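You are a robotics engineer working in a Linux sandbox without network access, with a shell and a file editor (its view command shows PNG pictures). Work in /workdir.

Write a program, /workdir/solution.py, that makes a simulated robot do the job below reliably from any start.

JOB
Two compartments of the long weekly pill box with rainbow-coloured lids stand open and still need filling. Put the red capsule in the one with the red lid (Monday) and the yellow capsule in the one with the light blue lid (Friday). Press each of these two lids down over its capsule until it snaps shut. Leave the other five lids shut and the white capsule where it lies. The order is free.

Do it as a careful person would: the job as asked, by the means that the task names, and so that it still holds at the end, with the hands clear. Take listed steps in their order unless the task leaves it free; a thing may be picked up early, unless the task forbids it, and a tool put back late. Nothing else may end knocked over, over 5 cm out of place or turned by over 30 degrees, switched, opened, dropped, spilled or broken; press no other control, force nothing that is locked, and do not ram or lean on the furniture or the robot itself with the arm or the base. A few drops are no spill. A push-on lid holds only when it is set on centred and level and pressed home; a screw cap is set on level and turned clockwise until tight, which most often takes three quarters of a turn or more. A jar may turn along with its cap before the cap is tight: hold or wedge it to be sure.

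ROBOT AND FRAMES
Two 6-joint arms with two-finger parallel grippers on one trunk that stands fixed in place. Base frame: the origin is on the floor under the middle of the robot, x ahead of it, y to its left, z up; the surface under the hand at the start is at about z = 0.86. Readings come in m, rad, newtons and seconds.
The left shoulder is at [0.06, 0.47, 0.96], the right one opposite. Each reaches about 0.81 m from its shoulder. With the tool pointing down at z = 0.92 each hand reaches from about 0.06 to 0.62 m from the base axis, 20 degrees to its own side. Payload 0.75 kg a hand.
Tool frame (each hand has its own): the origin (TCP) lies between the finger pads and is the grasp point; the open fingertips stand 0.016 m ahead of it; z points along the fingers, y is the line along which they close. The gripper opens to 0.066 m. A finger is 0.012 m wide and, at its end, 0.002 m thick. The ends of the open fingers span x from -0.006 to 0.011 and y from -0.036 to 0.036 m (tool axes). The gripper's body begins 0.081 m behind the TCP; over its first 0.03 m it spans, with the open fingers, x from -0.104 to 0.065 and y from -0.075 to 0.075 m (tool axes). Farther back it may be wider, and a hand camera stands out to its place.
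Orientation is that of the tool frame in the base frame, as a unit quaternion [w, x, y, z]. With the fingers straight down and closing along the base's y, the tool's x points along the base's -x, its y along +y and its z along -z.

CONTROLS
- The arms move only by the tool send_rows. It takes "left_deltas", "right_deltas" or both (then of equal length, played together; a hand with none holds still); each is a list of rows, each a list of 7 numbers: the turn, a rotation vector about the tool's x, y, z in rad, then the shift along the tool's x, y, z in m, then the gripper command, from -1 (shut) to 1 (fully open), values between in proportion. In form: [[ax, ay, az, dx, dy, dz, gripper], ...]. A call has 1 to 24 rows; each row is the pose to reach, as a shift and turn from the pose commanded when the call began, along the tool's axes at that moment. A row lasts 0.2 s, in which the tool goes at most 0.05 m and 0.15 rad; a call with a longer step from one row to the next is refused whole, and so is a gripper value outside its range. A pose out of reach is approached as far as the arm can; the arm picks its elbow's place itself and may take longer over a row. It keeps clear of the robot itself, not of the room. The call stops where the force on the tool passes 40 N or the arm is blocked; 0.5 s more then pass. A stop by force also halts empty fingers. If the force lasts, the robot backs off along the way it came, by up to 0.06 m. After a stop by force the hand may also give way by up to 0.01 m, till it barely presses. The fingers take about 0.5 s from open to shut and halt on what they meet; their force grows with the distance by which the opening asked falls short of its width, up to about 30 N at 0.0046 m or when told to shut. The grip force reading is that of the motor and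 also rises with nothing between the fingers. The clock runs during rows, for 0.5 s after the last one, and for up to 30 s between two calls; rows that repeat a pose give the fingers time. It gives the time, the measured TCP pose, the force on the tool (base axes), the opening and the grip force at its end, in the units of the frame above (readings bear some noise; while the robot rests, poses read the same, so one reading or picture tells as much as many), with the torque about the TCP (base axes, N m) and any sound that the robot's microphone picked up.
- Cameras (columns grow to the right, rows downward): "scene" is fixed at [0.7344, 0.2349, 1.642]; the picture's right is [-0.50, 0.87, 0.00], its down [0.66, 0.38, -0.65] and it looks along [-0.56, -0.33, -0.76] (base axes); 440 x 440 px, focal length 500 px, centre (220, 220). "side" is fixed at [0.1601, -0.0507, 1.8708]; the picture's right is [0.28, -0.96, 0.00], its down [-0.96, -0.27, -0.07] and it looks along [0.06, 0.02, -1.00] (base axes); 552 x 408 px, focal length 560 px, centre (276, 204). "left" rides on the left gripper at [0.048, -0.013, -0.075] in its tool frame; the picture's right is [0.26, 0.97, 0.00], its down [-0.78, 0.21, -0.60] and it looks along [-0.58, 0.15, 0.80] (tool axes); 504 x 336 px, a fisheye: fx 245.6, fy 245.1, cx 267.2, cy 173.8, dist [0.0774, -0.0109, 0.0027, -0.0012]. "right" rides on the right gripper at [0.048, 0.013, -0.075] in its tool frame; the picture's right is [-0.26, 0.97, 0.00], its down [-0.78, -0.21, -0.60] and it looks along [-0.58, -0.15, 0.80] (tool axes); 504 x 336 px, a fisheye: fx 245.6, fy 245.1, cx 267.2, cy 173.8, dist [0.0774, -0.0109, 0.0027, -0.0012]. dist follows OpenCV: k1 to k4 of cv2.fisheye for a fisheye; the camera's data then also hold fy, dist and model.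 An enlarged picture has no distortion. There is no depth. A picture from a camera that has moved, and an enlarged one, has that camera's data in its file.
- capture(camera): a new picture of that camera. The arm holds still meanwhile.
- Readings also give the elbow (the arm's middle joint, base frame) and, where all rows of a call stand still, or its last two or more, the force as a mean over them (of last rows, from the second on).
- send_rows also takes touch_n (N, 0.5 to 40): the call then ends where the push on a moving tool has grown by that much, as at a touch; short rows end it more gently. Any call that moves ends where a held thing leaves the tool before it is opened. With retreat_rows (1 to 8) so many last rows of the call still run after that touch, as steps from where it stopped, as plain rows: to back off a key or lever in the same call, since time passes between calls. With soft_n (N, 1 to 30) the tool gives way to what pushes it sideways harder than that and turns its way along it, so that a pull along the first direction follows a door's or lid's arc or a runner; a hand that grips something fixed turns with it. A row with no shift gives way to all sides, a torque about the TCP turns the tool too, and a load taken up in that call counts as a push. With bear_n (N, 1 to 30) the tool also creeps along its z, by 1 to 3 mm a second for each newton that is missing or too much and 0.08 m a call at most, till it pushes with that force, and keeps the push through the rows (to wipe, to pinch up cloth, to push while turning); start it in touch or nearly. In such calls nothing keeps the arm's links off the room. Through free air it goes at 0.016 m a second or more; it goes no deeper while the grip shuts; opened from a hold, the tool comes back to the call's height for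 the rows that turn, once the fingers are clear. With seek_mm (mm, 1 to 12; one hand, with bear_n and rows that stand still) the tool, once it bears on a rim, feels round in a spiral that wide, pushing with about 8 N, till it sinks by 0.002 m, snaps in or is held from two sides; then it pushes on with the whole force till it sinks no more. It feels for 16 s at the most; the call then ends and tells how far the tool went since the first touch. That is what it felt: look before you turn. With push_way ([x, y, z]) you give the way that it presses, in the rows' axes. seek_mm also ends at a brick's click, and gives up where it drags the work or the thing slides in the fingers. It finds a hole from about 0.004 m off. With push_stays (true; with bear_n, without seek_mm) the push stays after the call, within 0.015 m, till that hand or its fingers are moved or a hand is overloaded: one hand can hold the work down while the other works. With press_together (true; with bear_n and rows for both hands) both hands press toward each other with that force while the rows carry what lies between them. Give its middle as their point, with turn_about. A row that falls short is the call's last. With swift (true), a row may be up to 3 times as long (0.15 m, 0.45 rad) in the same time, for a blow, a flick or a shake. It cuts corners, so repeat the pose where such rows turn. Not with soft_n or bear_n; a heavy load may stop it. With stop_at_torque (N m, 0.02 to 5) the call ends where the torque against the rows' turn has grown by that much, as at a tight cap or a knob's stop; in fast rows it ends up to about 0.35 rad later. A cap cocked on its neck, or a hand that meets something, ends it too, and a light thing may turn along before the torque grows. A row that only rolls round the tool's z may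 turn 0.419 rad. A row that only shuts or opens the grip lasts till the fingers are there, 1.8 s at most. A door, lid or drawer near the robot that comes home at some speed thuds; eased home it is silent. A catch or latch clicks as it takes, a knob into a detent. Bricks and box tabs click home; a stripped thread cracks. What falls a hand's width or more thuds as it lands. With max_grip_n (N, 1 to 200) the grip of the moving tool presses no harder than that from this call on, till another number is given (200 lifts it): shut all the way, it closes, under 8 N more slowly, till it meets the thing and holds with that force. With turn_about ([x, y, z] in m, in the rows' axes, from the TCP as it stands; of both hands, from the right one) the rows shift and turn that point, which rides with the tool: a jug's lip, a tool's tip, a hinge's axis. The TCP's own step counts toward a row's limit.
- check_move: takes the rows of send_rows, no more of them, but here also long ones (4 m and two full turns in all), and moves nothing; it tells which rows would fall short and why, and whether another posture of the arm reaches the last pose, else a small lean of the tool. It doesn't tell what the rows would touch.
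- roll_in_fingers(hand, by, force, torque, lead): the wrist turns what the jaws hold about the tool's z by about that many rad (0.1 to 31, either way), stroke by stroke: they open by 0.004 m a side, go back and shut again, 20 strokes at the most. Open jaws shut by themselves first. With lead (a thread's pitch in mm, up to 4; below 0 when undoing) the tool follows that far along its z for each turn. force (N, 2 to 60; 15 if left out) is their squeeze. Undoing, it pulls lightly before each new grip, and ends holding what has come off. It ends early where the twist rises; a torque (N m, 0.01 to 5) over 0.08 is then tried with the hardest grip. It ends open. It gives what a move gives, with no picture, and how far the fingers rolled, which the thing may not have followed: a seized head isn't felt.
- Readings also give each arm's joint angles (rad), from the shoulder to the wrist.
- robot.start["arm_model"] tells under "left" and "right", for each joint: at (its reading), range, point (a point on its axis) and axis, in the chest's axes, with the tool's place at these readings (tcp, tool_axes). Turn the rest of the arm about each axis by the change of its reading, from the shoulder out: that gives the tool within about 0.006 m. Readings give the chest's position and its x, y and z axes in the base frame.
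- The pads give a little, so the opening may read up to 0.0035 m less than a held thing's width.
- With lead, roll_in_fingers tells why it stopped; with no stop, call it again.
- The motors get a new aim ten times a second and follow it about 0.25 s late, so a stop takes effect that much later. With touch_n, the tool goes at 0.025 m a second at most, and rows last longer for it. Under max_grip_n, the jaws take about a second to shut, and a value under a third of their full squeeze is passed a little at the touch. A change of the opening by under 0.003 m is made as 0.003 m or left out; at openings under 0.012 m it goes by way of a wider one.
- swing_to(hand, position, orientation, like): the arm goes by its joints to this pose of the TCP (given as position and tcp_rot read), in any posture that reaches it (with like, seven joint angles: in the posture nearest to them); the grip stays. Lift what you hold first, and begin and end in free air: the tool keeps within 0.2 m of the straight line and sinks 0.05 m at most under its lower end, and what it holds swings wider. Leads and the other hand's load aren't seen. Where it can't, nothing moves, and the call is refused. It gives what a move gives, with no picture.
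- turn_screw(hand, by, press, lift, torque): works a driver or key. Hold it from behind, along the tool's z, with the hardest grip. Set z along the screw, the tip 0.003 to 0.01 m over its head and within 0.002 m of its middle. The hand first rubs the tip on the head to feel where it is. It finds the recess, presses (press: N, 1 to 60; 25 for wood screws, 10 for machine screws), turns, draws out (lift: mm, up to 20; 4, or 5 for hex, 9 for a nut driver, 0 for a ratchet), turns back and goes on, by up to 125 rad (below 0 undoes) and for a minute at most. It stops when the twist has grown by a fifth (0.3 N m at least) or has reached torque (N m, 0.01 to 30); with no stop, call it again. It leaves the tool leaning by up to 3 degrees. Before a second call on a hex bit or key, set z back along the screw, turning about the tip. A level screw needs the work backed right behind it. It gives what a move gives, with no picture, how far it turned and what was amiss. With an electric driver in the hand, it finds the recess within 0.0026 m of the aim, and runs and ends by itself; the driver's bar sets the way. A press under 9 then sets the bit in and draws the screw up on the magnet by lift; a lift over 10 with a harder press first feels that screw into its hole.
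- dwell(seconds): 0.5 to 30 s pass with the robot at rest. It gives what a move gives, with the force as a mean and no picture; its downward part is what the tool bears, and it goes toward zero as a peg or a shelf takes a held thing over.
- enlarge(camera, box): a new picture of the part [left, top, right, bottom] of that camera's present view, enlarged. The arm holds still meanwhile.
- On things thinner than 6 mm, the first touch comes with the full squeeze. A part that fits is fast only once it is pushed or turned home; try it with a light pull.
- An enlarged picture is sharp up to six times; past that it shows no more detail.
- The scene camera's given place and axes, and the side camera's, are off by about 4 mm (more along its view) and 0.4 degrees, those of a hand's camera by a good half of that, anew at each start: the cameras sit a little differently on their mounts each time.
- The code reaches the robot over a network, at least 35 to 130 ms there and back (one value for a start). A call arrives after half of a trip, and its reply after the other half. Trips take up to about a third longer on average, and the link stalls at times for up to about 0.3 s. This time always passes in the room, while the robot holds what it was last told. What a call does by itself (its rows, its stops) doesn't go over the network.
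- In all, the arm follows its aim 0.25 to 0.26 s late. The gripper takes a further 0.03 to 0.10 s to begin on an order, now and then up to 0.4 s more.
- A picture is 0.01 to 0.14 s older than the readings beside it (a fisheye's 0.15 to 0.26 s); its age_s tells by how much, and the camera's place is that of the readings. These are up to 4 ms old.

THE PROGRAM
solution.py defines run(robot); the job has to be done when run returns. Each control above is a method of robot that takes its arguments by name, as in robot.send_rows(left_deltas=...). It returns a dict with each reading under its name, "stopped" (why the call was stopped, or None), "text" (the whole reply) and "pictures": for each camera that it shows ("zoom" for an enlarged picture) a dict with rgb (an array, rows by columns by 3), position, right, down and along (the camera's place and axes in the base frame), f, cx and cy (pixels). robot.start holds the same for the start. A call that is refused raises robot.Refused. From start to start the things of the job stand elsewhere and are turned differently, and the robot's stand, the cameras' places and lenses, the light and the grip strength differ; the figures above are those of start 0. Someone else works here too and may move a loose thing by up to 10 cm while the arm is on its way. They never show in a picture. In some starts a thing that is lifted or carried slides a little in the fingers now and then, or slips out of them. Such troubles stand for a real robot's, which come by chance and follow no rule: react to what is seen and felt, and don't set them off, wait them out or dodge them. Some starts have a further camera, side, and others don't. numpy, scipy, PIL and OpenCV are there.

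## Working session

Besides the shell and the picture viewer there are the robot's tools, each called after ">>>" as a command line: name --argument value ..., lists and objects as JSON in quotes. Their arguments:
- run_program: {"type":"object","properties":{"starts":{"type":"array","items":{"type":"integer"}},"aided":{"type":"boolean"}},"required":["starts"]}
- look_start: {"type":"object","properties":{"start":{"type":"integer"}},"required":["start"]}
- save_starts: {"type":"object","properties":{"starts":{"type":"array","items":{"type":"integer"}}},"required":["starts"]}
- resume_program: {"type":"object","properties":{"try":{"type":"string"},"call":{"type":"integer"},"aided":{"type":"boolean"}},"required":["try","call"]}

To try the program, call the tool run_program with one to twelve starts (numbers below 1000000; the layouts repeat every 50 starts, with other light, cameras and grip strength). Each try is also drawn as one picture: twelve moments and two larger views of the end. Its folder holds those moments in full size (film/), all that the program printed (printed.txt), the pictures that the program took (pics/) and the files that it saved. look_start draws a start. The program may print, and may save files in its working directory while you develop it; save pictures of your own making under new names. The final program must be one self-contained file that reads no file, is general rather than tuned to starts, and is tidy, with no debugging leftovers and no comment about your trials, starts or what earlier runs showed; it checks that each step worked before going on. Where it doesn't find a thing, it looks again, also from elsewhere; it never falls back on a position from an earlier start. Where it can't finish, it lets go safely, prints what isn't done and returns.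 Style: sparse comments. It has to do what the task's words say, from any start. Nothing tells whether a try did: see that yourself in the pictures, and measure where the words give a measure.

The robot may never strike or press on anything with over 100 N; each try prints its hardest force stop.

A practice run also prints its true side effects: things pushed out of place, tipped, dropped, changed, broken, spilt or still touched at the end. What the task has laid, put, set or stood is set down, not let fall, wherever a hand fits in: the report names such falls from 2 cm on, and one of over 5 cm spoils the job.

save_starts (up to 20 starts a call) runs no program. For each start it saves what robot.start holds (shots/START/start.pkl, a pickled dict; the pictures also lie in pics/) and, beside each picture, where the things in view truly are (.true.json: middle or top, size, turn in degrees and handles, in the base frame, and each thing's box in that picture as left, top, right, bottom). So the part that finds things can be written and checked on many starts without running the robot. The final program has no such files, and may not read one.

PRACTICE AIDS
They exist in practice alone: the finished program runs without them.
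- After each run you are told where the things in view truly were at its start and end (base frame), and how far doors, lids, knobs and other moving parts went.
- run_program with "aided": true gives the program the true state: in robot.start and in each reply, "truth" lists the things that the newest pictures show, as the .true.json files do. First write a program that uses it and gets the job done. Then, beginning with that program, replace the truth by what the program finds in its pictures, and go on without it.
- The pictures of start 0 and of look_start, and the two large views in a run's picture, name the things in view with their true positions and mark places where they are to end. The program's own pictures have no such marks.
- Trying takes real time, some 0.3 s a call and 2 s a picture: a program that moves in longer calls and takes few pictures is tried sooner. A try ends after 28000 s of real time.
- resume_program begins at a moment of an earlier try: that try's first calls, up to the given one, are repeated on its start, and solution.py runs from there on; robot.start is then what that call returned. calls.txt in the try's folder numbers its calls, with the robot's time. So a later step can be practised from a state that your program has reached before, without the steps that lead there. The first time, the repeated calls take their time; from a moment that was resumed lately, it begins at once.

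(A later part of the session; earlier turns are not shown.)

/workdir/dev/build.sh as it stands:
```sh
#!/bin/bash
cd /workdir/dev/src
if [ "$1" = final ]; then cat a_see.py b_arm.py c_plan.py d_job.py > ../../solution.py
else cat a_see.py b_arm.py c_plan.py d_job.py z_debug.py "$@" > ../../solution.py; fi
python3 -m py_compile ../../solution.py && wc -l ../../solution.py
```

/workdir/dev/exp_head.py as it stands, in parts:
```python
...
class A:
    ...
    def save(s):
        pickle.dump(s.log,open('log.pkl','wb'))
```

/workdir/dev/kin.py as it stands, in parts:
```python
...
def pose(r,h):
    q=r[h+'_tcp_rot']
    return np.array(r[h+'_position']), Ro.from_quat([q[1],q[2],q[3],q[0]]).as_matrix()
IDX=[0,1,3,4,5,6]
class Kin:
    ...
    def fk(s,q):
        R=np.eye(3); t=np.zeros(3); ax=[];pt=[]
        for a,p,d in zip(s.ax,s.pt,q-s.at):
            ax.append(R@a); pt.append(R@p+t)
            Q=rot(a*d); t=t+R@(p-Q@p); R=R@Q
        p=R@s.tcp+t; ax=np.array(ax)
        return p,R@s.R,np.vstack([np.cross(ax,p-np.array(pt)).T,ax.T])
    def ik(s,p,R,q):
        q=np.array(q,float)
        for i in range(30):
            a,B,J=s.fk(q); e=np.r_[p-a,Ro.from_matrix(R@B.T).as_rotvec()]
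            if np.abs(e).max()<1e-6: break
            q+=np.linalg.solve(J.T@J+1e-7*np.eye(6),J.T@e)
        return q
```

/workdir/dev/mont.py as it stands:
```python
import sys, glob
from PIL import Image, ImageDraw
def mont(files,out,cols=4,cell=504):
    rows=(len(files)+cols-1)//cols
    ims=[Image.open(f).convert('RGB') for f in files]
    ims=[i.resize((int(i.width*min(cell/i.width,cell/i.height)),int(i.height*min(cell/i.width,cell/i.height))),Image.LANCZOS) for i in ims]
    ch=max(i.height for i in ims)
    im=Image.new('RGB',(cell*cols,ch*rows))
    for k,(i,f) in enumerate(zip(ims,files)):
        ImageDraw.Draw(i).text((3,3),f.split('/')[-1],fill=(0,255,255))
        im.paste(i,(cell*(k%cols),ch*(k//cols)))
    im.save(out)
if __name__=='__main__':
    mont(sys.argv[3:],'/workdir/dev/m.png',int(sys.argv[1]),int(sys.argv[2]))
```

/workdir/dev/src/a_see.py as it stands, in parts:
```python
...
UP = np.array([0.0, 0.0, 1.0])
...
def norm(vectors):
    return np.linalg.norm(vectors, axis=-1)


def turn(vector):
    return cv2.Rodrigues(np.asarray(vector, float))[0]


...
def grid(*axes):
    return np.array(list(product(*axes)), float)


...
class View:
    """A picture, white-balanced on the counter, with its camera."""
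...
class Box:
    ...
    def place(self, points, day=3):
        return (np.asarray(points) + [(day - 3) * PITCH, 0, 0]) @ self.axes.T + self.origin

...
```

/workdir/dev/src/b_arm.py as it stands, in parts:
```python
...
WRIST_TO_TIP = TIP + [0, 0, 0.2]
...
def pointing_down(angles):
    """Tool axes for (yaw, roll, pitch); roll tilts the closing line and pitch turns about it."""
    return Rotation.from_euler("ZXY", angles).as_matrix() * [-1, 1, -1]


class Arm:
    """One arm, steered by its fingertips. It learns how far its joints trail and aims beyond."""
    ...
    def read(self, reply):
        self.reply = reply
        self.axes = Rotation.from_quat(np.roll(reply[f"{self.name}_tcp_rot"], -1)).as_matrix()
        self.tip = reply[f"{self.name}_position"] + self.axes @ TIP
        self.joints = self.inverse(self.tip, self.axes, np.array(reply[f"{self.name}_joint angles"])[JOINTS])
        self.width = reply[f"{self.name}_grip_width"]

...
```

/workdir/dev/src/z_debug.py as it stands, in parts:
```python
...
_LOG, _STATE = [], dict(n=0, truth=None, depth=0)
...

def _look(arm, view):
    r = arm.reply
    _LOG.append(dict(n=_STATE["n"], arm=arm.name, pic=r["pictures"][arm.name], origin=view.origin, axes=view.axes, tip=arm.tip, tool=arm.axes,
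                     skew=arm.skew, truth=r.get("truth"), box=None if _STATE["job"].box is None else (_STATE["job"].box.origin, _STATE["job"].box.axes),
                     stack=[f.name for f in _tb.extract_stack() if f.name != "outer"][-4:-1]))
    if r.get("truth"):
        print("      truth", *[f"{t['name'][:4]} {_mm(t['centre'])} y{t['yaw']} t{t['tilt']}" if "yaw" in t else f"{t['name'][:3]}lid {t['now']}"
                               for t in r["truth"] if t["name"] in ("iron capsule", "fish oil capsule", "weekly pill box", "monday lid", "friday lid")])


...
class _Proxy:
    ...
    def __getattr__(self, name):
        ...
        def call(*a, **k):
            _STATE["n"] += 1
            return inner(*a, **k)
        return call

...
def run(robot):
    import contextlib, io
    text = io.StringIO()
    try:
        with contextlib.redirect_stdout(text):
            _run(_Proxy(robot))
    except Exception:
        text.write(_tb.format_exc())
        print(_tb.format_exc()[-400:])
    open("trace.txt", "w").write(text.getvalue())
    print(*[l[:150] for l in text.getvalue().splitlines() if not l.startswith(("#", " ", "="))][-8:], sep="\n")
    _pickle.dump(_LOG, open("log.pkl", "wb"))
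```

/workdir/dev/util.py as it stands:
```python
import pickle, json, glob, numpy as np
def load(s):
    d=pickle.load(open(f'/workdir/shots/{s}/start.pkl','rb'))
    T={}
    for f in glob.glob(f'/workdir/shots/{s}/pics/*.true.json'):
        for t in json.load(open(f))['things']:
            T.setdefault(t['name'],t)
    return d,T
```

```bash
cd /workdir; cat $(ls -d runs/* | tail -1)/trace.txt | cut -c1-220
```

```text
#1 t3.1 l to [ 250.  480. 1080.] err [-2.2  1.8 -1. ] F [11.2, 0.0, 5.2] w 0.066
#2 t6.5 r to [ 250. -480. 1080.] err [-1.6  0.5  0.6] F [3.6, 1.1, -6.4] w 0.066
== survey red (array([343.4, 206.4, 863.7]), -162, np.float64(0.95)) box [289.8  35.6 860. ] -114.7
#7 t10.8 l to [343.4 206.4 955. ] err [-1.8 -6.  -1.7] F [-10.3, 10.7, -2.6] w 0.0211
#8 t12.0 l to [343.4 206.4 955. ] err [-1.5 -1.1 -3.5] F [13.7, -12.7, -0.1] w 0.0211
   plan 0.3 [18.  0.  0.]
   !look: KeyError 'left_tcp_rot'
   !spot: KeyError 'left_tcp_rot'
Traceback (most recent call last):
  File "solution.py", line 838, in run
    _run(_Proxy(robot))
    ~~~~^^^^^^^^^^^^^^^
  File "solution.py", line 744, in run
    job.fill(dose)
    ~~~~~~~~^^^^^^
  File "solution.py", line 736, in fill
    self.pick(arm, dose, capsule)
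    ~~~~~~~~~^^^^^^^^^^^^^^^^^^^^
  File "solution.py", line 661, in pick
    before, capsule = capsule, self.spot(arm, dose, capsule, 0.14)
                               ~~~~~~~~~^^^^^^^^^^^^^^^^^^^^^^^^^^
  File "solution.py", line 766, in outer
    out = inner(self, *a, **k)
  File "solution.py", line 636, in spot
    found = [capsule for capsule in find_capsules(arm.look(), dose) if norm(capsule.centre - expected.centre) < within]
                                                  ~~~~~~~~^^
  File "solution.py", line 766, in outer
    out = inner(self, *a, **k)
  File "solution.py", line 494, in look
    self.read(self.robot.capture(camera=self.name))
    ~~~~~~~~~^^^^^^^^^^^^^^^^^^^^^^^^^^^^^^^^^^^^^^
  File "solution.py", line 387, in read
    self.axes = Rotation.from_quat(np.roll(reply[f"{self.name}_tcp_rot"], -1)).as_matrix()
                                           ~~~~~^^^^^^^^^^^^^^^^^^^^^^^^
KeyError: 'left_tcp_rot'
```

```bash
cd /workdir/dev; python3 - <<'E'
import re
p='src/b_arm.py'; s=open(p).read()
s=s.replace('''        self.read(self.robot.capture(camera=self.name))
        axes = self.skew @ self.axes
        return View(self.reply["pictures"][self.name], self.tip''','''        picture, axes = self.robot.capture(camera=self.name)["pictures"][self.name], self.skew @ self.axes
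        return View(picture, self.tip''')
open(p,'w').write(s)
p='src/z_debug.py'; s=open(p).read()
s=s.replace('''def _look(arm, view):
    r = arm.reply''','''def _look(arm, view):
    r = _STATE["reply"]''').replace('''            return inner(*a, **k)
        return call''','''            _STATE["reply"] = inner(*a, **k)
            return _STATE["reply"]
        return call''').replace("print(_tb.format_exc()[-400:])","print(_tb.format_exc()[-150:])")
open(p,'w').write(s)
E
./build.sh
```

```text
844 ../../solution.py
```

>>> run_program --starts '[0]' --aided true

```text
start 0: the program ran to its end; ended at 130 s after 103 calls; force stops 0; side effects: pill box was pushed out of place; picture: runs/008_start0/film.png
truly, at the start (base frame, m): iron capsule middle [0.342, 0.207, 0.864], turned 176.0 degrees; monday compartment top [0.326, 0.119, 0.863], turned -115.0 degrees; monday lid middle [0.356, 0.105, 0.904], turned to 120.0 degrees (shut 0.0, open 120.0); fish oil capsule middle [0.439, -0.296, 0.864], turned 129.0 degrees; friday compartment top [0.275, 0.01, 0.863], turned -115.0 degrees; friday lid middle [0.306, -0.004, 0.904], turned to 120.0 degrees (shut 0.0, open 120.0); sunday lid middle [0.248, -0.043, 0.884], turned to -0.0 degrees (shut 0.0, open 120.0); saturday lid middle [0.26, -0.016, 0.884], turned to -0.0 degrees (shut 0.0, open 120.0); thursday lid middle [0.285, 0.038, 0.884], turned to -0.0 degrees (shut 0.0, open 120.0); tuesday lid middle [0.31, 0.093, 0.884], turned to -0.0 degrees (shut 0.0, open 120.0); weekly pill box middle [0.288, 0.037, 0.871], turned -115.0 degrees; wednesday lid middle [0.298, 0.065, 0.884], turned to -0.0 degrees (shut 0.0, open 120.0); magnesium capsule middle [0.34, -0.25, 0.864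], turned -90.0 degrees; heated hair roller middle [0.535, 0.335, 0.891], turned -90.0 degrees; water jug middle [0.57, 0.13, 0.932], turned 110.0 degrees; heated hair roller middle [0.59, 0.3, 0.891], turned -90.0 degrees
truly, at the end (base frame, m): iron capsule middle [0.237, 0.136, 0.867], turned -179.0 degrees; monday compartment top [0.228, 0.137, 0.863], turned -90.0 degrees; monday lid middle [0.261, 0.137, 0.904], turned to 119.5 degrees (shut 0.0, open 120.0); fish oil capsule middle [0.227, 0.015, 0.867], turned 180.0 degrees; friday compartment top [0.229, 0.017, 0.863], turned -90.0 degrees; friday lid middle [0.226, 0.017, 0.884], turned to -0.0 degrees (shut 0.0, open 120.0); magnesium capsule middle [0.34, -0.25, 0.864], turned -90.0 degrees; gel brush middle [0.505, -0.432, 0.865], turned -86.0 degrees; heated hair roller middle [0.535, 0.335, 0.891], turned -90.0 degrees; heated hair roller middle [0.58, 0.38, 0.891], turned -90.0 degrees; press-on nail stand middle [0.57, -0.37, 0.87], turned -96.0 degrees; silver bangle middle [0.515, -0.23, 0.864], turned -90.0 degrees; tuesday lid middle [0.225, 0.107, 0.884], turned to -0.0 degrees (shut 0.0, open 120.0); heated hair roller middle [0.59, 0.3, 0.891], turned -90.0 degrees
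truly, parts that move: monday lid turns from 0 (shut) to 120 (open) degrees: 120 at the start, 114.1 to 120 on the way, 119.5 at the end; friday lid turns from 0 (shut) to 120 (open) degrees: 120 at the start, -0 to 120 on the way, -0 at the end; sunday lid turns from 0 (shut) to 120 (open) degrees: -0 at the start, -0 to -0 on the way, -0 at the end; saturday lid turns from 0 (shut) to 120 (open) degrees: -0 at the start, -0 to -0 on the way, -0 at the end; thursday lid turns from 0 (shut) to 120 (open) degrees: -0 at the start, -0 to -0 on the way, -0 at the end; tuesday lid turns from 0 (shut) to 120 (open) degrees: -0 at the start, -0 to -0 on the way, -0 at the end; wednesday lid turns from 0 (shut) to 120 (open) degrees: -0 at the start, -0 to -0 on the way, -0 at the end; right glasses arm turns from 0 (shut) to 88 (open) degrees: -0 at the start, -0 to -0 on the way, -0 at the end
```

```bash
cd /workdir; cat $(ls -d runs/* | tail -1)/trace.txt | cut -c1-220
```

```text
#1 t3.1 l to [ 250.  480. 1080.] err [-2.2  1.5 -0.5] F [10.9, 0.3, 4.8] w 0.066
#2 t6.5 r to [ 250. -480. 1080.] err [-1.6  0.5  0.6] F [3.6, 1.1, -6.4] w 0.066
== survey red (array([343.4, 206.4, 863.7]), -162, np.float64(0.95)) box [289.8  35.6 860. ] -114.7
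#7 t10.7 l to [343.4 206.4 955. ] err [-1.1 -5.8 -1.7] F [-11.2, 11.1, -3.6] w 0.0211
#8 t11.9 l to [343.4 206.4 955. ] err [-2.5 -0.3 -3.9] F [11.6, -10.7, -1.4] w 0.0211
   plan 0.3 [18.  0.  0.]
      truth iron [342. 207. 864.] y176.0 t0 monlid 120.0 fish [ 439. -296.  864.] y129.0 t0 frilid 120.0 week [288.  37. 871.] y-115.0 t0
#9 spot [336.4 203.7 863.7] rel [ 3.9 -1.7 87.5] -159 len 18.1 q 0.95
#10 t13.8 l to [336.4 203.7 900. ] err [-0.9 -0.1 -0.2] F [2.7, -1.6, 6.6] w 0.0211
      truth iron [342. 207. 864.] y176.0 t0 monlid 120.0 fish [ 439. -296.  864.] y129.0 t0 frilid 120.0 week [288.  37. 871.] y-115.0 t0
#11 spot [338.4 206.1 863.7] rel [-3.9  1.3 36.1] -159 len 18.9 q 0.96
#12 t15.4 l to [338.4 206.1 875. ] err [-0.  -0.1  0.2] F [2.1, -3.7, 7.0] w 0.0211
      truth iron [342. 207. 864.] y176.0 t0 monlid 120.0 fish [ 439. -296.  864.] y129.0 t0 frilid 120.0 week [288.  37. 871.] y-115.0 t0
#13 spot [339.8 207.4 863.7] rel [-1.9  0.8 11.5] -160 len 18.9 q 0.96
#14 t17.3 l to [339.8 207.4 856. ] err [ 1.1 -1.3  4.5] F [3.5, -4.2, 20.6] w 0.0202
      truth iron [342. 207. 864.] y176.0 t0 monlid 120.0 fish [ 439. -296.  864.] y129.0 t0 frilid 120.0 week [288.  37. 871.] y-115.0 t0
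#15 spot [340.7 207.9 863.7] rel [-0.3  1.8 -3.2] -160 len 19.1 q 0.68
#16 grip 0 w 0.0067 f 23.3
#17 t21.0 l to [342.  201.7 885. ] err [ 0.5  0.2 -0.4] F [-1.2, 1.1, -10.0] w 0.0067
      truth iron [345. 202. 888.] y-173.0 t72 monlid 120.0 fish [ 439. -296.  864.] y129.0 t0 frilid 120.0 week [288.  37. 871.] y-115.0 t0
#19 t23.0 l to [342.6 201.9 955. ] err [ 0.6 -0.3  0.4] F [-1.0, -0.8, -10.3] w 0.0067
#20 t25.8 l to [327.5 117.3 955. ] err [ 0.6  2.3 -4.2] F [-11.4, 15.3, -4.8] w 0.0067
   plan 0.4 [-25.   0.   0.]
      truth iron [331. 119. 954.] y146.0 t74 monlid 120.0 fish [ 439. -296.  864.] y129.0 t0 frilid 120.0 week [288.  37. 871.] y-115.0 t0
#21 box [289.5  36.  860.6] -112.1 off 5.6 skew [ 1.5 -1.8  0. ]
#22 t28.0 l to [323.3 119.4 894.6] err [ 0.5 -1.   1.7] F [3.6, -2.8, 7.2] w 0.0067
#23 t29.2 l to [323.3 119.4 894.6] err [-0.  -0.3 -1.1] F [-0.6, 1.6, 3.2] w 0.0067
      truth iron [325. 118. 897.] y146.0 t74 monlid 120.0 fish [ 439. -296.  864.] y129.0 t0 frilid 120.0 week [288.  37. 871.] y-115.0 t0
#24 box [290.8  36.3 860.5] -111.6 off 1.3 skew [ 1.5 -1.6 -0. ]
#25 t30.7 l to [323.8 120.  886.5] err [ 0.6  0.  -0.1] F [2.0, -2.7, 6.7] w 0.0067
#26 t32.3 l to [323.8 120.  871.5] err [ 0.2  1.1 -1.6] F [2.8, -3.4, 5.7] w 0.0067
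      truth iron [326. 119. 874.] y146.0 t75 monlid 120.0 fish [ 439. -296.  864.] y129.0 t0 frilid 120.0 week [288.  37. 871.] y-115.0 t0
#28 grip 0.0125 w 0.0125 f 0.0
#29 t36.4 l to [323.7 121.1 955. ] err [-2.6 -1.3  1.2] F [-0.8, 0.4, -8.9] w 0.0127
      truth iron [325. 117. 867.] y156.0 t99 monlid 120.0 fish [ 439. -296.  864.] y129.0 t0 frilid 120.0 week [288.  37. 871.] y-115.0 t0
#31 t38.6 l to [323.8 120.  955. ] err [1.  0.3 1.9] F [12.8, -17.0, 1.9] w 0.0
   plan 0.1 [-52.   0.   0.]
      truth iron [325. 117. 867.] y156.0 t99 monlid 120.0 fish [ 439. -296.  864.] y129.0 t0 frilid 120.0 week [288.  37. 871.] y-115.0 t0
#32 box [289.7  36.2 860.2] -112.1 off 1.1 skew [ 1.5 -2.1  0. ]
#33 t40.5 l to [381.   96.2 955. ] err [-0.1  0.1 -3.1] F [-15.2, 17.7, -6.1] w 0.0
#34 t42.3 l to [381.   96.2 907.2] err [ 1.2  1.4 -0.3] F [2.4, -4.2, 6.4] w 0.0
      truth iron [325. 117. 867.] y156.0 t99 monlid 120.0 fish [ 439. -296.  864.] y129.0 t0 frilid 120.0 week [288.  37. 871.] y-115.0 t0
#36 t44.8 l to [349.5 109.  919.2] err [-0.3 -1.   1.6] F [14.5, -16.3, 1.5] w 0.0
      truth iron [307. 124. 867.] y161.0 t99 monlid 114.1 fish [ 439. -296.  864.] y129.0 t0 frilid 120.0 week [277.  41. 871.] y-109.0 t0
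#38 t46.7 l to [329.7 117.1 916.1] err [ 0.  -0.3  1.2] F [13.7, -16.7, 1.2] w 0.0
      truth iron [284. 130. 867.] y168.0 t99 monlid 115.0 fish [ 439. -296.  864.] y129.0 t0 frilid 120.0 week [263.  44. 871.] y-103.0 t0
#40 t48.6 l to [317.5 122.  905.1] err [ 0.6 -1.3  3.2] F [11.8, -15.3, 2.2] w 0.0
      truth iron [266. 131. 867.] y173.0 t99 monlid 120.0 fish [ 439. -296.  864.] y129.0 t0 frilid 120.0 week [252.  44. 871.] y-98.0 t0
#42 t50.5 l to [312.1 124.2 889.1] err [0.5 0.5 1.1] F [2.8, -2.5, 6.6] w 0.0
      truth iron [254. 132. 867.] y177.0 t99 monlid 120.0 fish [ 439. -296.  864.] y129.0 t0 frilid 120.0 week [243.  44. 871.] y-93.0 t0
#44 t52.2 l to [312.1 124.2 880. ] err [ 0.3 -0.2  2. ] F [3.3, -2.2, 7.7] w 0.0
#45 t53.6 l to [312.1 124.2 874. ] err [ 0.2 -0.5  2. ] F [3.8, -2.0, 6.5] w 0.0
#46 t55.2 l to [312.1 124.2 864. ] err [ 0.6 -0.9  1.9] F [3.3, -2.6, 6.9] w 0.0
#47 t56.8 l to [312.1 124.2 854. ] err [ 0.8 -1.   6.4] F [3.4, -4.6, 19.4] w 0.0
#48 t58.6 l to [312.1 124.2 844. ] err [ 1.2 -1.  16.4] F [-1.5, 2.1, 34.8] w 0.0
      truth iron [237. 132. 867.] y-178.0 t99 monlid 119.6 fish [ 439. -296.  864.] y129.0 t0 frilid 120.0 week [233.  43. 871.] y-88.0 t0
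#50 t60.9 l to [313.3 123.2 955. ] err [-1.2 -0.4  3.6] F [-1.5, 0.2, -9.3] w 0.0
      truth iron [237. 132. 867.] y-177.0 t99 monlid 119.4 fish [ 439. -296.  864.] y129.0 t0 frilid 120.0 week [232.  43. 871.] y-88.0 t0
#52 t64.3 l to [ 250.  480. 1080.] err [-0.4  1.7 -0.9] F [1.8, -1.3, -8.7] w 0.0
== survey yellow (array([ 441.8, -297.8,  863.7]), 152, np.float64(0.96)) box [236.2  42.  860. ] -87.5
#58 t71.7 r to [ 441.8 -297.8  955. ] err [-1.4  5.8 -2.5] F [-12.4, -7.1, -1.3] w 0.0211
#59 t72.8 r to [ 441.8 -297.8  955. ] err [ 0.2  0.7 -0.7] F [1.8, 1.9, -10.0] w 0.0211
   plan 1.2 [152.  -8.  10.]
      truth iron [237. 132. 867.] y-177.0 t99 monlid 119.4 fish [ 439. -296.  864.] y129.0 t0 frilid 120.0
#60 spot [ 436.7 -294.6  863.7] rel [-20.8  13.3  87.4] 149 len 17.3 q 0.92
#61 t75.0 r to [ 436.7 -294.6  900. ] err [-1.5 -0.7 -1.8] F [-2.2, -1.3, 4.1] w 0.0211
#62 t76.2 r to [ 436.7 -294.6  900. ] err [-0.3  0.7 -0.9] F [-13.0, -6.0, -1.7] w 0.0211
      truth iron [237. 132. 867.] y-177.0 t99 monlid 119.4 fish [ 439. -296.  864.] y129.0 t0 frilid 120.0
#63 spot [ 437.9 -297.7  863.7] rel [-2.6  7.5 34.7] 149 len 18.5 q 0.91
#64 t77.7 r to [ 437.9 -297.7  875. ] err [0.7 0.3 0.3] F [1.2, 1.0, 6.9] w 0.0211
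      truth iron [237. 132. 867.] y-177.0 t99 monlid 119.4 fish [ 439. -296.  864.] y129.0 t0 frilid 120.0
#65 spot [ 438.1 -298.3  863.7] rel [-1.8  2.7 11.2] 149 len 18.8 q 0.83
#66 t80.1 r to [ 438.1 -298.3  856. ] err [ 0.2 -0.2  5.9] F [-3.0, -1.8, 21.3] w 0.0199
      truth iron [237. 132. 867.] y-177.0 t99 monlid 119.4 fish [ 439. -296.  864.] y129.0 t0 frilid 120.0
#67 spot [ 439.6 -299.6  863.7] rel [ 1.9  0.1 -1.5] 148 len 19.6 q 0.48
#68 grip 0 w 0.007 f 14.6
#69 t84.8 r to [ 438.2 -300.9  885. ] err [-0.4 -0.1 -0.6] F [-0.5, 1.3, -10.9] w 0.007
      truth iron [237. 132. 867.] y-177.0 t99 monlid 119.4 fish [ 438. -299.  887.] y138.0 t46 frilid 120.0
#71 t86.7 r to [ 437.7 -301.1  955. ] err [-1.5 -1.   1.4] F [0.0, 1.4, -9.7] w 0.007
#72 t90.6 r to [237.5  12.  955. ] err [ 3.3  1.8 -3. ] F [-7.9, -22.7, -5.5] w 0.007
   plan 0.4 [-177.    0.    0.]
      truth iron [237. 132. 867.] y-177.0 t99 monlid 119.4 fish [241.  17. 953.] y164.0 t39 frilid 120.0 week [232.  43. 871.] y-88.0 t0
#73 box [236.5  40.2 860.3] -88.9 off 3.4 skew [-0.3 -4.7  0. ]
#74 t92.8 r to [237.1  10.2 894.3] err [-0.6 -0.7 -0. ] F [0.3, 0.0, 5.9] w 0.007
      truth iron [237. 132. 867.] y-177.0 t99 monlid 119.4 fish [236.  13. 895.] y165.0 t39 frilid 120.0 week [232.  43. 871.] y-88.0 t0
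#75 box [234.   39.4 859.9] -89.3 off 3.0 skew [-0.6 -3.4  0. ]
#76 t94.3 r to [234.4   9.4 885.9] err [-0.6 -1.1 -0.6] F [2.1, 4.3, 5.4] w 0.007
#77 t95.5 r to [234.4   9.4 885.9] err [-0.5 -1.6  0.1] F [-6.7, -20.1, -2.7] w 0.007
#78 t96.7 r to [234.4   9.4 885.9] err [-0.2  0.1  0.7] F [-5.2, -15.5, 0.0] w 0.007
#79 t98.5 r to [234.4   9.4 870.9] err [0.1 1.1 1.4] F [1.7, 3.1, 5.7] w 0.007
      truth iron [237. 132. 867.] y-177.0 t99 monlid 119.4 fish [234.  14. 873.] y165.0 t39 frilid 120.0 week [232.  43. 871.] y-88.0 t0
#81 grip 0.0125 w 0.013 f 0.0
#82 t102.8 r to [234.4  10.4 955. ] err [-0.8  0.7  0.2] F [0.1, 0.1, -8.5] w 0.013
      truth iron [237. 132. 867.] y-177.0 t99 monlid 119.4 fish [232.  11. 867.] y-178.0 t81 frilid 120.0 week [232.  43. 871.] y-88.0 t0
#84 t104.3 r to [234.4   9.4 955. ] err [0.6 0.7 0.1] F [5.6, 20.1, 0.5] w 0.0
   plan 0.3 [-179.    0.   10.]
      truth iron [237. 132. 867.] y-177.0 t99 monlid 119.4 fish [232.  11. 867.] y-178.0 t81 frilid 120.0 week [232.  43. 871.] y-88.0 t0
#85 box [234.7  39.4 859.3] -89.1 off 1.1 skew [-0.2 -2.6  0. ]
#86 t106.3 r to [297.2  10.4 955. ] err [-0.1 -0.1 -0.7] F [-11.3, -23.0, -5.5] w 0.0
#87 t108.1 r to [297.2  10.4 906.3] err [ 0.8 -0.2 -0.2] F [-0.1, 2.2, 5.7] w 0.0
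      truth iron [237. 132. 867.] y-177.0 t99 monlid 119.4 fish [232.  11. 867.] y-178.0 t81 frilid 120.0 week [232.  43. 871.] y-88.0 t0
#89 t110.6 r to [263.2   9.9 918.3] err [ 1.4 -0.1 -0.1] F [7.6, 21.7, -1.6] w 0.0
      truth iron [235. 132. 867.] y-179.0 t99 monlid 119.5 fish [226.  11. 867.] y180.0 t81 frilid 91.3 week [227.  43. 871.] y-90.0 t0
#91 t112.5 r to [241.8   9.5 915.3] err [ 0.7 -0.3 -0.5] F [6.5, 23.4, 0.8] w 0.0
      truth iron [235. 132. 867.] y-179.0 t99 monlid 119.5 fish [226.  11. 867.] y180.0 t81 frilid 63.9 week [227.  43. 871.] y-90.0 t0
#93 t114.2 r to [228.7   9.3 904.3] err [ 0.4 -0.9  0.1] F [6.6, 23.2, -0.3] w 0.0
      truth iron [235. 132. 867.] y-179.0 t99 monlid 119.5 fish [226.  11. 867.] y180.0 t81 frilid 35.0 week [227.  43. 871.] y-90.0 t0
#95 t116.0 r to [222.8   9.2 888.2] err [ 0.7 -0.6  0.8] F [0.5, 3.1, 6.6] w 0.0
      truth iron [235. 132. 867.] y-179.0 t99 monlid 119.5 fish [226.  11. 867.] y180.0 t81 frilid 4.7 week [227.  43. 871.] y-90.0 t0
#97 t117.5 r to [222.8   9.2 880. ] err [1.  0.6 6.7] F [1.5, 2.6, 13.2] w 0.0
#98 t119.1 r to [222.8   9.2 874. ] err [ 2.3  3.3 11.8] F [2.8, 10.9, 20.3] w 0.0 heard: click
      truth iron [237. 136. 867.] y-179.0 t99 monlid 119.5 fish [227.  15. 867.] y180.0 t81 frilid -0.0 week [229.  47. 871.] y-90.0 t0
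#100 t121.2 r to [225.2  12.5 955. ] err [ 0.2 -0.8 -0.7] F [1.8, -0.2, -9.4] w 0.0
      truth iron [237. 136. 867.] y-179.0 t99 monlid 119.5 fish [227.  15. 867.] y180.0 t81 frilid -0.0 week [229.  47. 871.] y-90.0 t0
#103 t129.7 r to [ 250. -480. 1080.] err [-2.1  0.2  0.1] F [-8.2, 2.9, -10.6] w 0.0
```

```bash
cd /workdir/runs/008_start0/pics; python3 ../../../dev/mont.py 4 420 015*png 018*png 021*png 024*png 027*png 030*png 032*png 035*png 037*png 039*png 073*png 075*png 083*png 088*png 090*png 101*png
```

```text
Traceback (most recent call last):
  File "/workdir/runs/008_start0/pics/../../../dev/mont.py", line 14, in <module>
    mont(sys.argv[3:],'/workdir/dev/m.png',int(sys.argv[1]),int(sys.argv[2]))
    ~~~~^^^^^^^^^^^^^^^^^^^^^^^^^^^^^^^^^^^^^^^^^^^^^^^^^^^^^^^^^^^^^^^^^^^^^
  File "/workdir/runs/008_start0/pics/../../../dev/mont.py", line 5, in mont
    ims=[Image.open(f).convert('RGB') for f in files]
         ~~~~~~~~~~^^^
FileNotFoundError: [Errno 2] No such file or directory: '024*png'
```

View /workdir/dev/m.png

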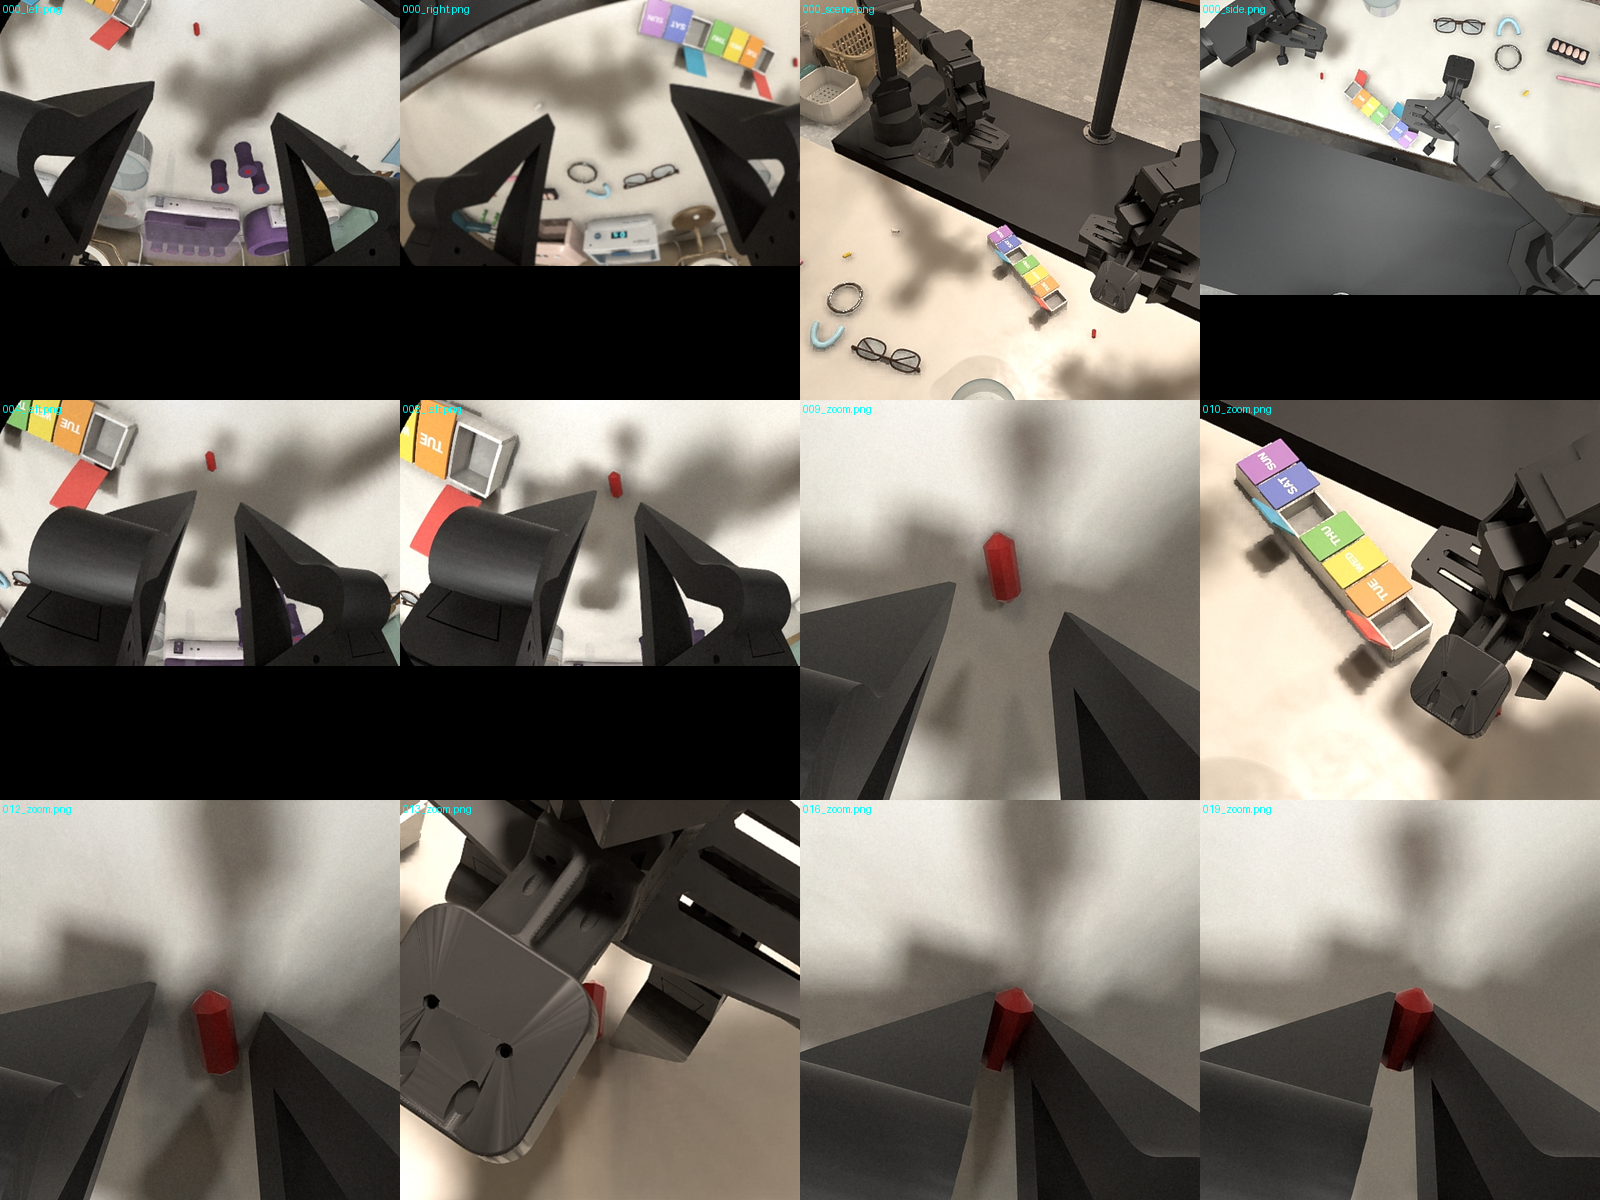

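```bash
cd /workdir/dev; cat > lm.py <<'E'
import sys,pickle,glob
from PIL import Image, ImageDraw
def log(run): return pickle.load(open(glob.glob(f'/workdir/runs/{run}*')[0]+'/log.pkl','rb'))
def sheet(ims,cols=4,w=420,out='/workdir/dev/m.png'):
    ims=[(t,i.resize((w,int(i.height*w/i.width)),Image.LANCZOS)) for t,i in ims]
    h=max(i.height for t,i in ims); im=Image.new('RGB',(w*cols,h*((len(ims)+cols-1)//cols)))
    for k,(t,i) in enumerate(ims):
        ImageDraw.Draw(i).text((3,i.height-14),str(t),fill=(0,255,255)); im.paste(i,(w*(k%cols),h*(k//cols)))
    im.save(out)
if __name__=='__main__':
    L=log(sys.argv[1]); ns=list(map(int,sys.argv[2:]))
    sheet([(e['n'],Image.fromarray(e['pic']['rgb'][:240,40:480])) for e in L if not ns or e['n'] in ns],4,380)
E
python3 lm.py 008 15 18 21 24 27 30 32 35 37 39 73 75 83 88 90 101; ls ../runs/008_start0/pics | wc -l
```

```text
92
```

View /workdir/dev/m.png

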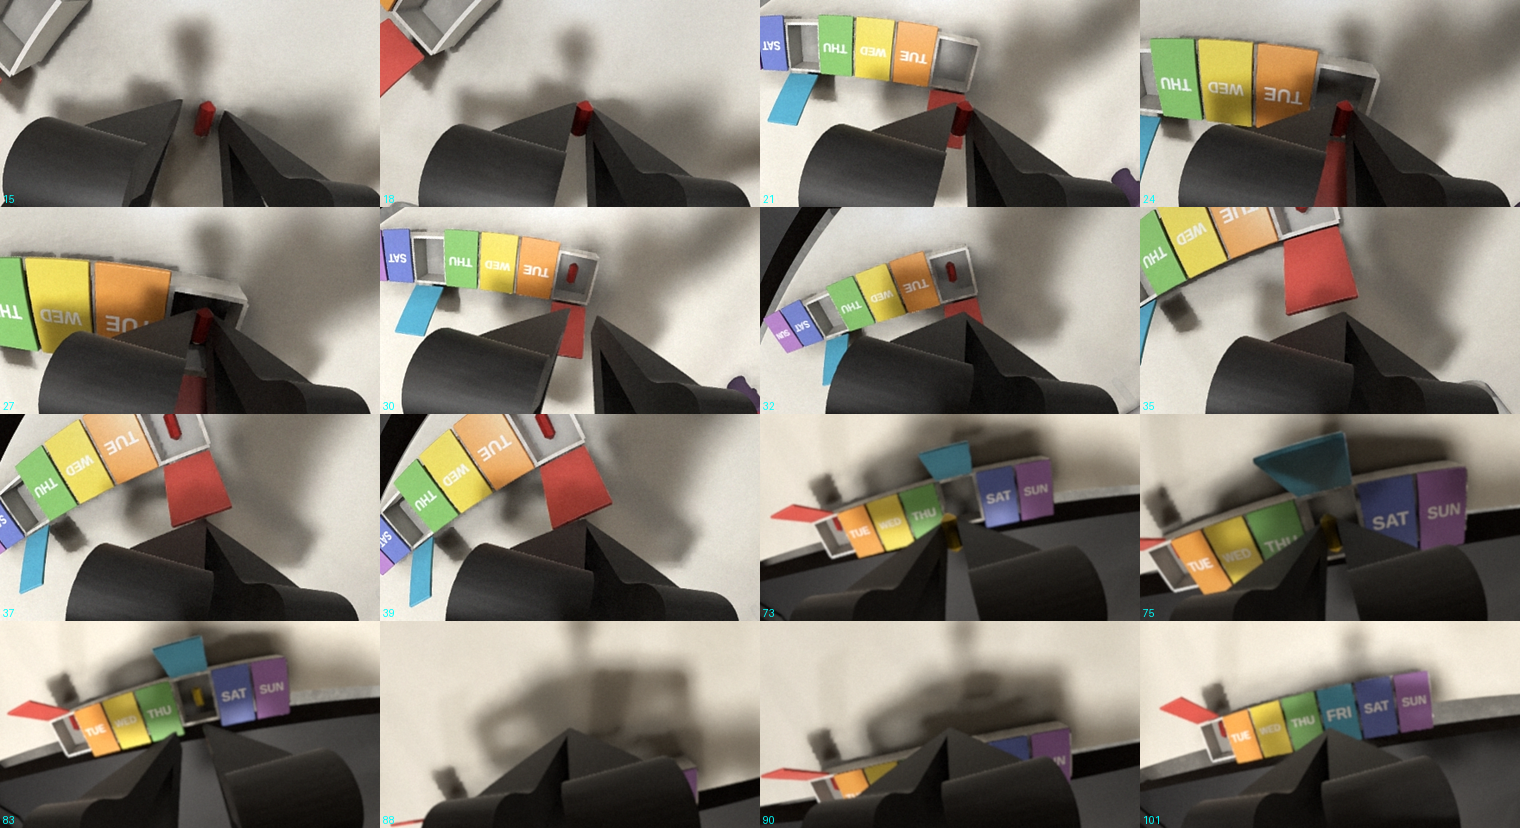

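```bash
cd /workdir/dev; python3 - <<'E'
from kin import *
import pickle
for run in ('004_start0','004_start2','005_start2'):
    L=pickle.load(open(f'../runs/{run}/log.pkl','rb'))
    st=L[0]['r']
    for h in ('left','right'):
        K=Kin(st,h); D=[];Tq=[]
        for e in L[1:]:
            if e['h']!=h or e['kind']!='move': continue
            r=e['r']; q=np.array(r[h+'_joint angles'])[IDX]; p,R=pose(r,h); q=K.ik(p,R,q)
            qc=K.ik(*e['cmd'],q); J=K.fk(q)[2]
            D.append(qc-q); Tq.append(-J.T@np.r_[r[h+'_force'],r[h+'_torque']])
        if len(D)<8: continue
        D=np.array(D);Tq=np.array(Tq)
        print(run,h,len(D),[f"{np.polyfit(Tq[:,j],D[:,j],1)[0]**-1:.0f} (r {np.corrcoef(D[:,j],Tq[:,j])[0,1]:.2f}, t {np.abs(Tq[:,j]).mean():.2f})" for j in range(6)])
E
cat > t_pinch.py <<'E'
from util import *
exec(''.join(open(f'src/{f}.py').read() for f in ('a_see','b_arm','c_plan')))
class R: pass
for s in range(40):
    d,T=load(s); r=R(); r.start=d
    arms=[Arm(r,'left'),Arm(r,'right')]
    yaw=np.radians(T['monday compartment']['yaw']); A=turn(yaw*UP)
    box=Box(np.array([*T['monday compartment']['top'][:2],0.86])+A@[0.09,0,0],A)
    out=[]
    for day in (0,4):
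        best=[]
        for a in arms:
            for roll in range(30,-31,-5):
                ax=pointing_down(grid([yaw],[np.radians(roll)],np.radians([-20,-10,0,10,20])))
                st=box.place([[0,0.0205,0.03],[0,0.035,0.08]],day)
                reach=norm(st[:,None]-ax@WRIST_TO_TIP-a.shoulder).max(0).min()
                if reach<0.59: best.append((roll,a.name[0]))
        ok=[b[0] for b in best]; out.append((min(ok),max(ok)))
    if min(o[1] for o in out)<20 or max(o[0] for o in out)>0: print(s,out)
print(pointing_down([0,0.3,0])[:,2])
E
python3 t_pinch.py
```

```text
004_start0 right 126 ['169 (r 0.47, t 0.25)', '-385 (r -0.25, t 1.20)', '568 (r 0.85, t 4.04)', '408 (r 0.12, t 0.16)', '-1359 (r -0.38, t 2.21)', '16 (r 0.48, t 0.03)']
004_start2 right 126 ['176 (r 0.47, t 0.27)', '-322 (r -0.33, t 1.40)', '532 (r 0.86, t 4.54)', '409 (r 0.15, t 0.16)', '-1471 (r -0.34, t 2.47)', '15 (r 0.51, t 0.03)']
005_start2 right 11 ['67 (r 0.84, t 0.19)', '-99 (r -0.94, t 2.17)', '579 (r 0.81, t 6.82)', '1310 (r 0.04, t 0.12)', '-1239 (r -0.59, t 4.87)', '8 (r 0.65, t 0.03)']
37 [(10, 30), (-30, 30)]
[-0.          0.29552021 -0.95533649]
```

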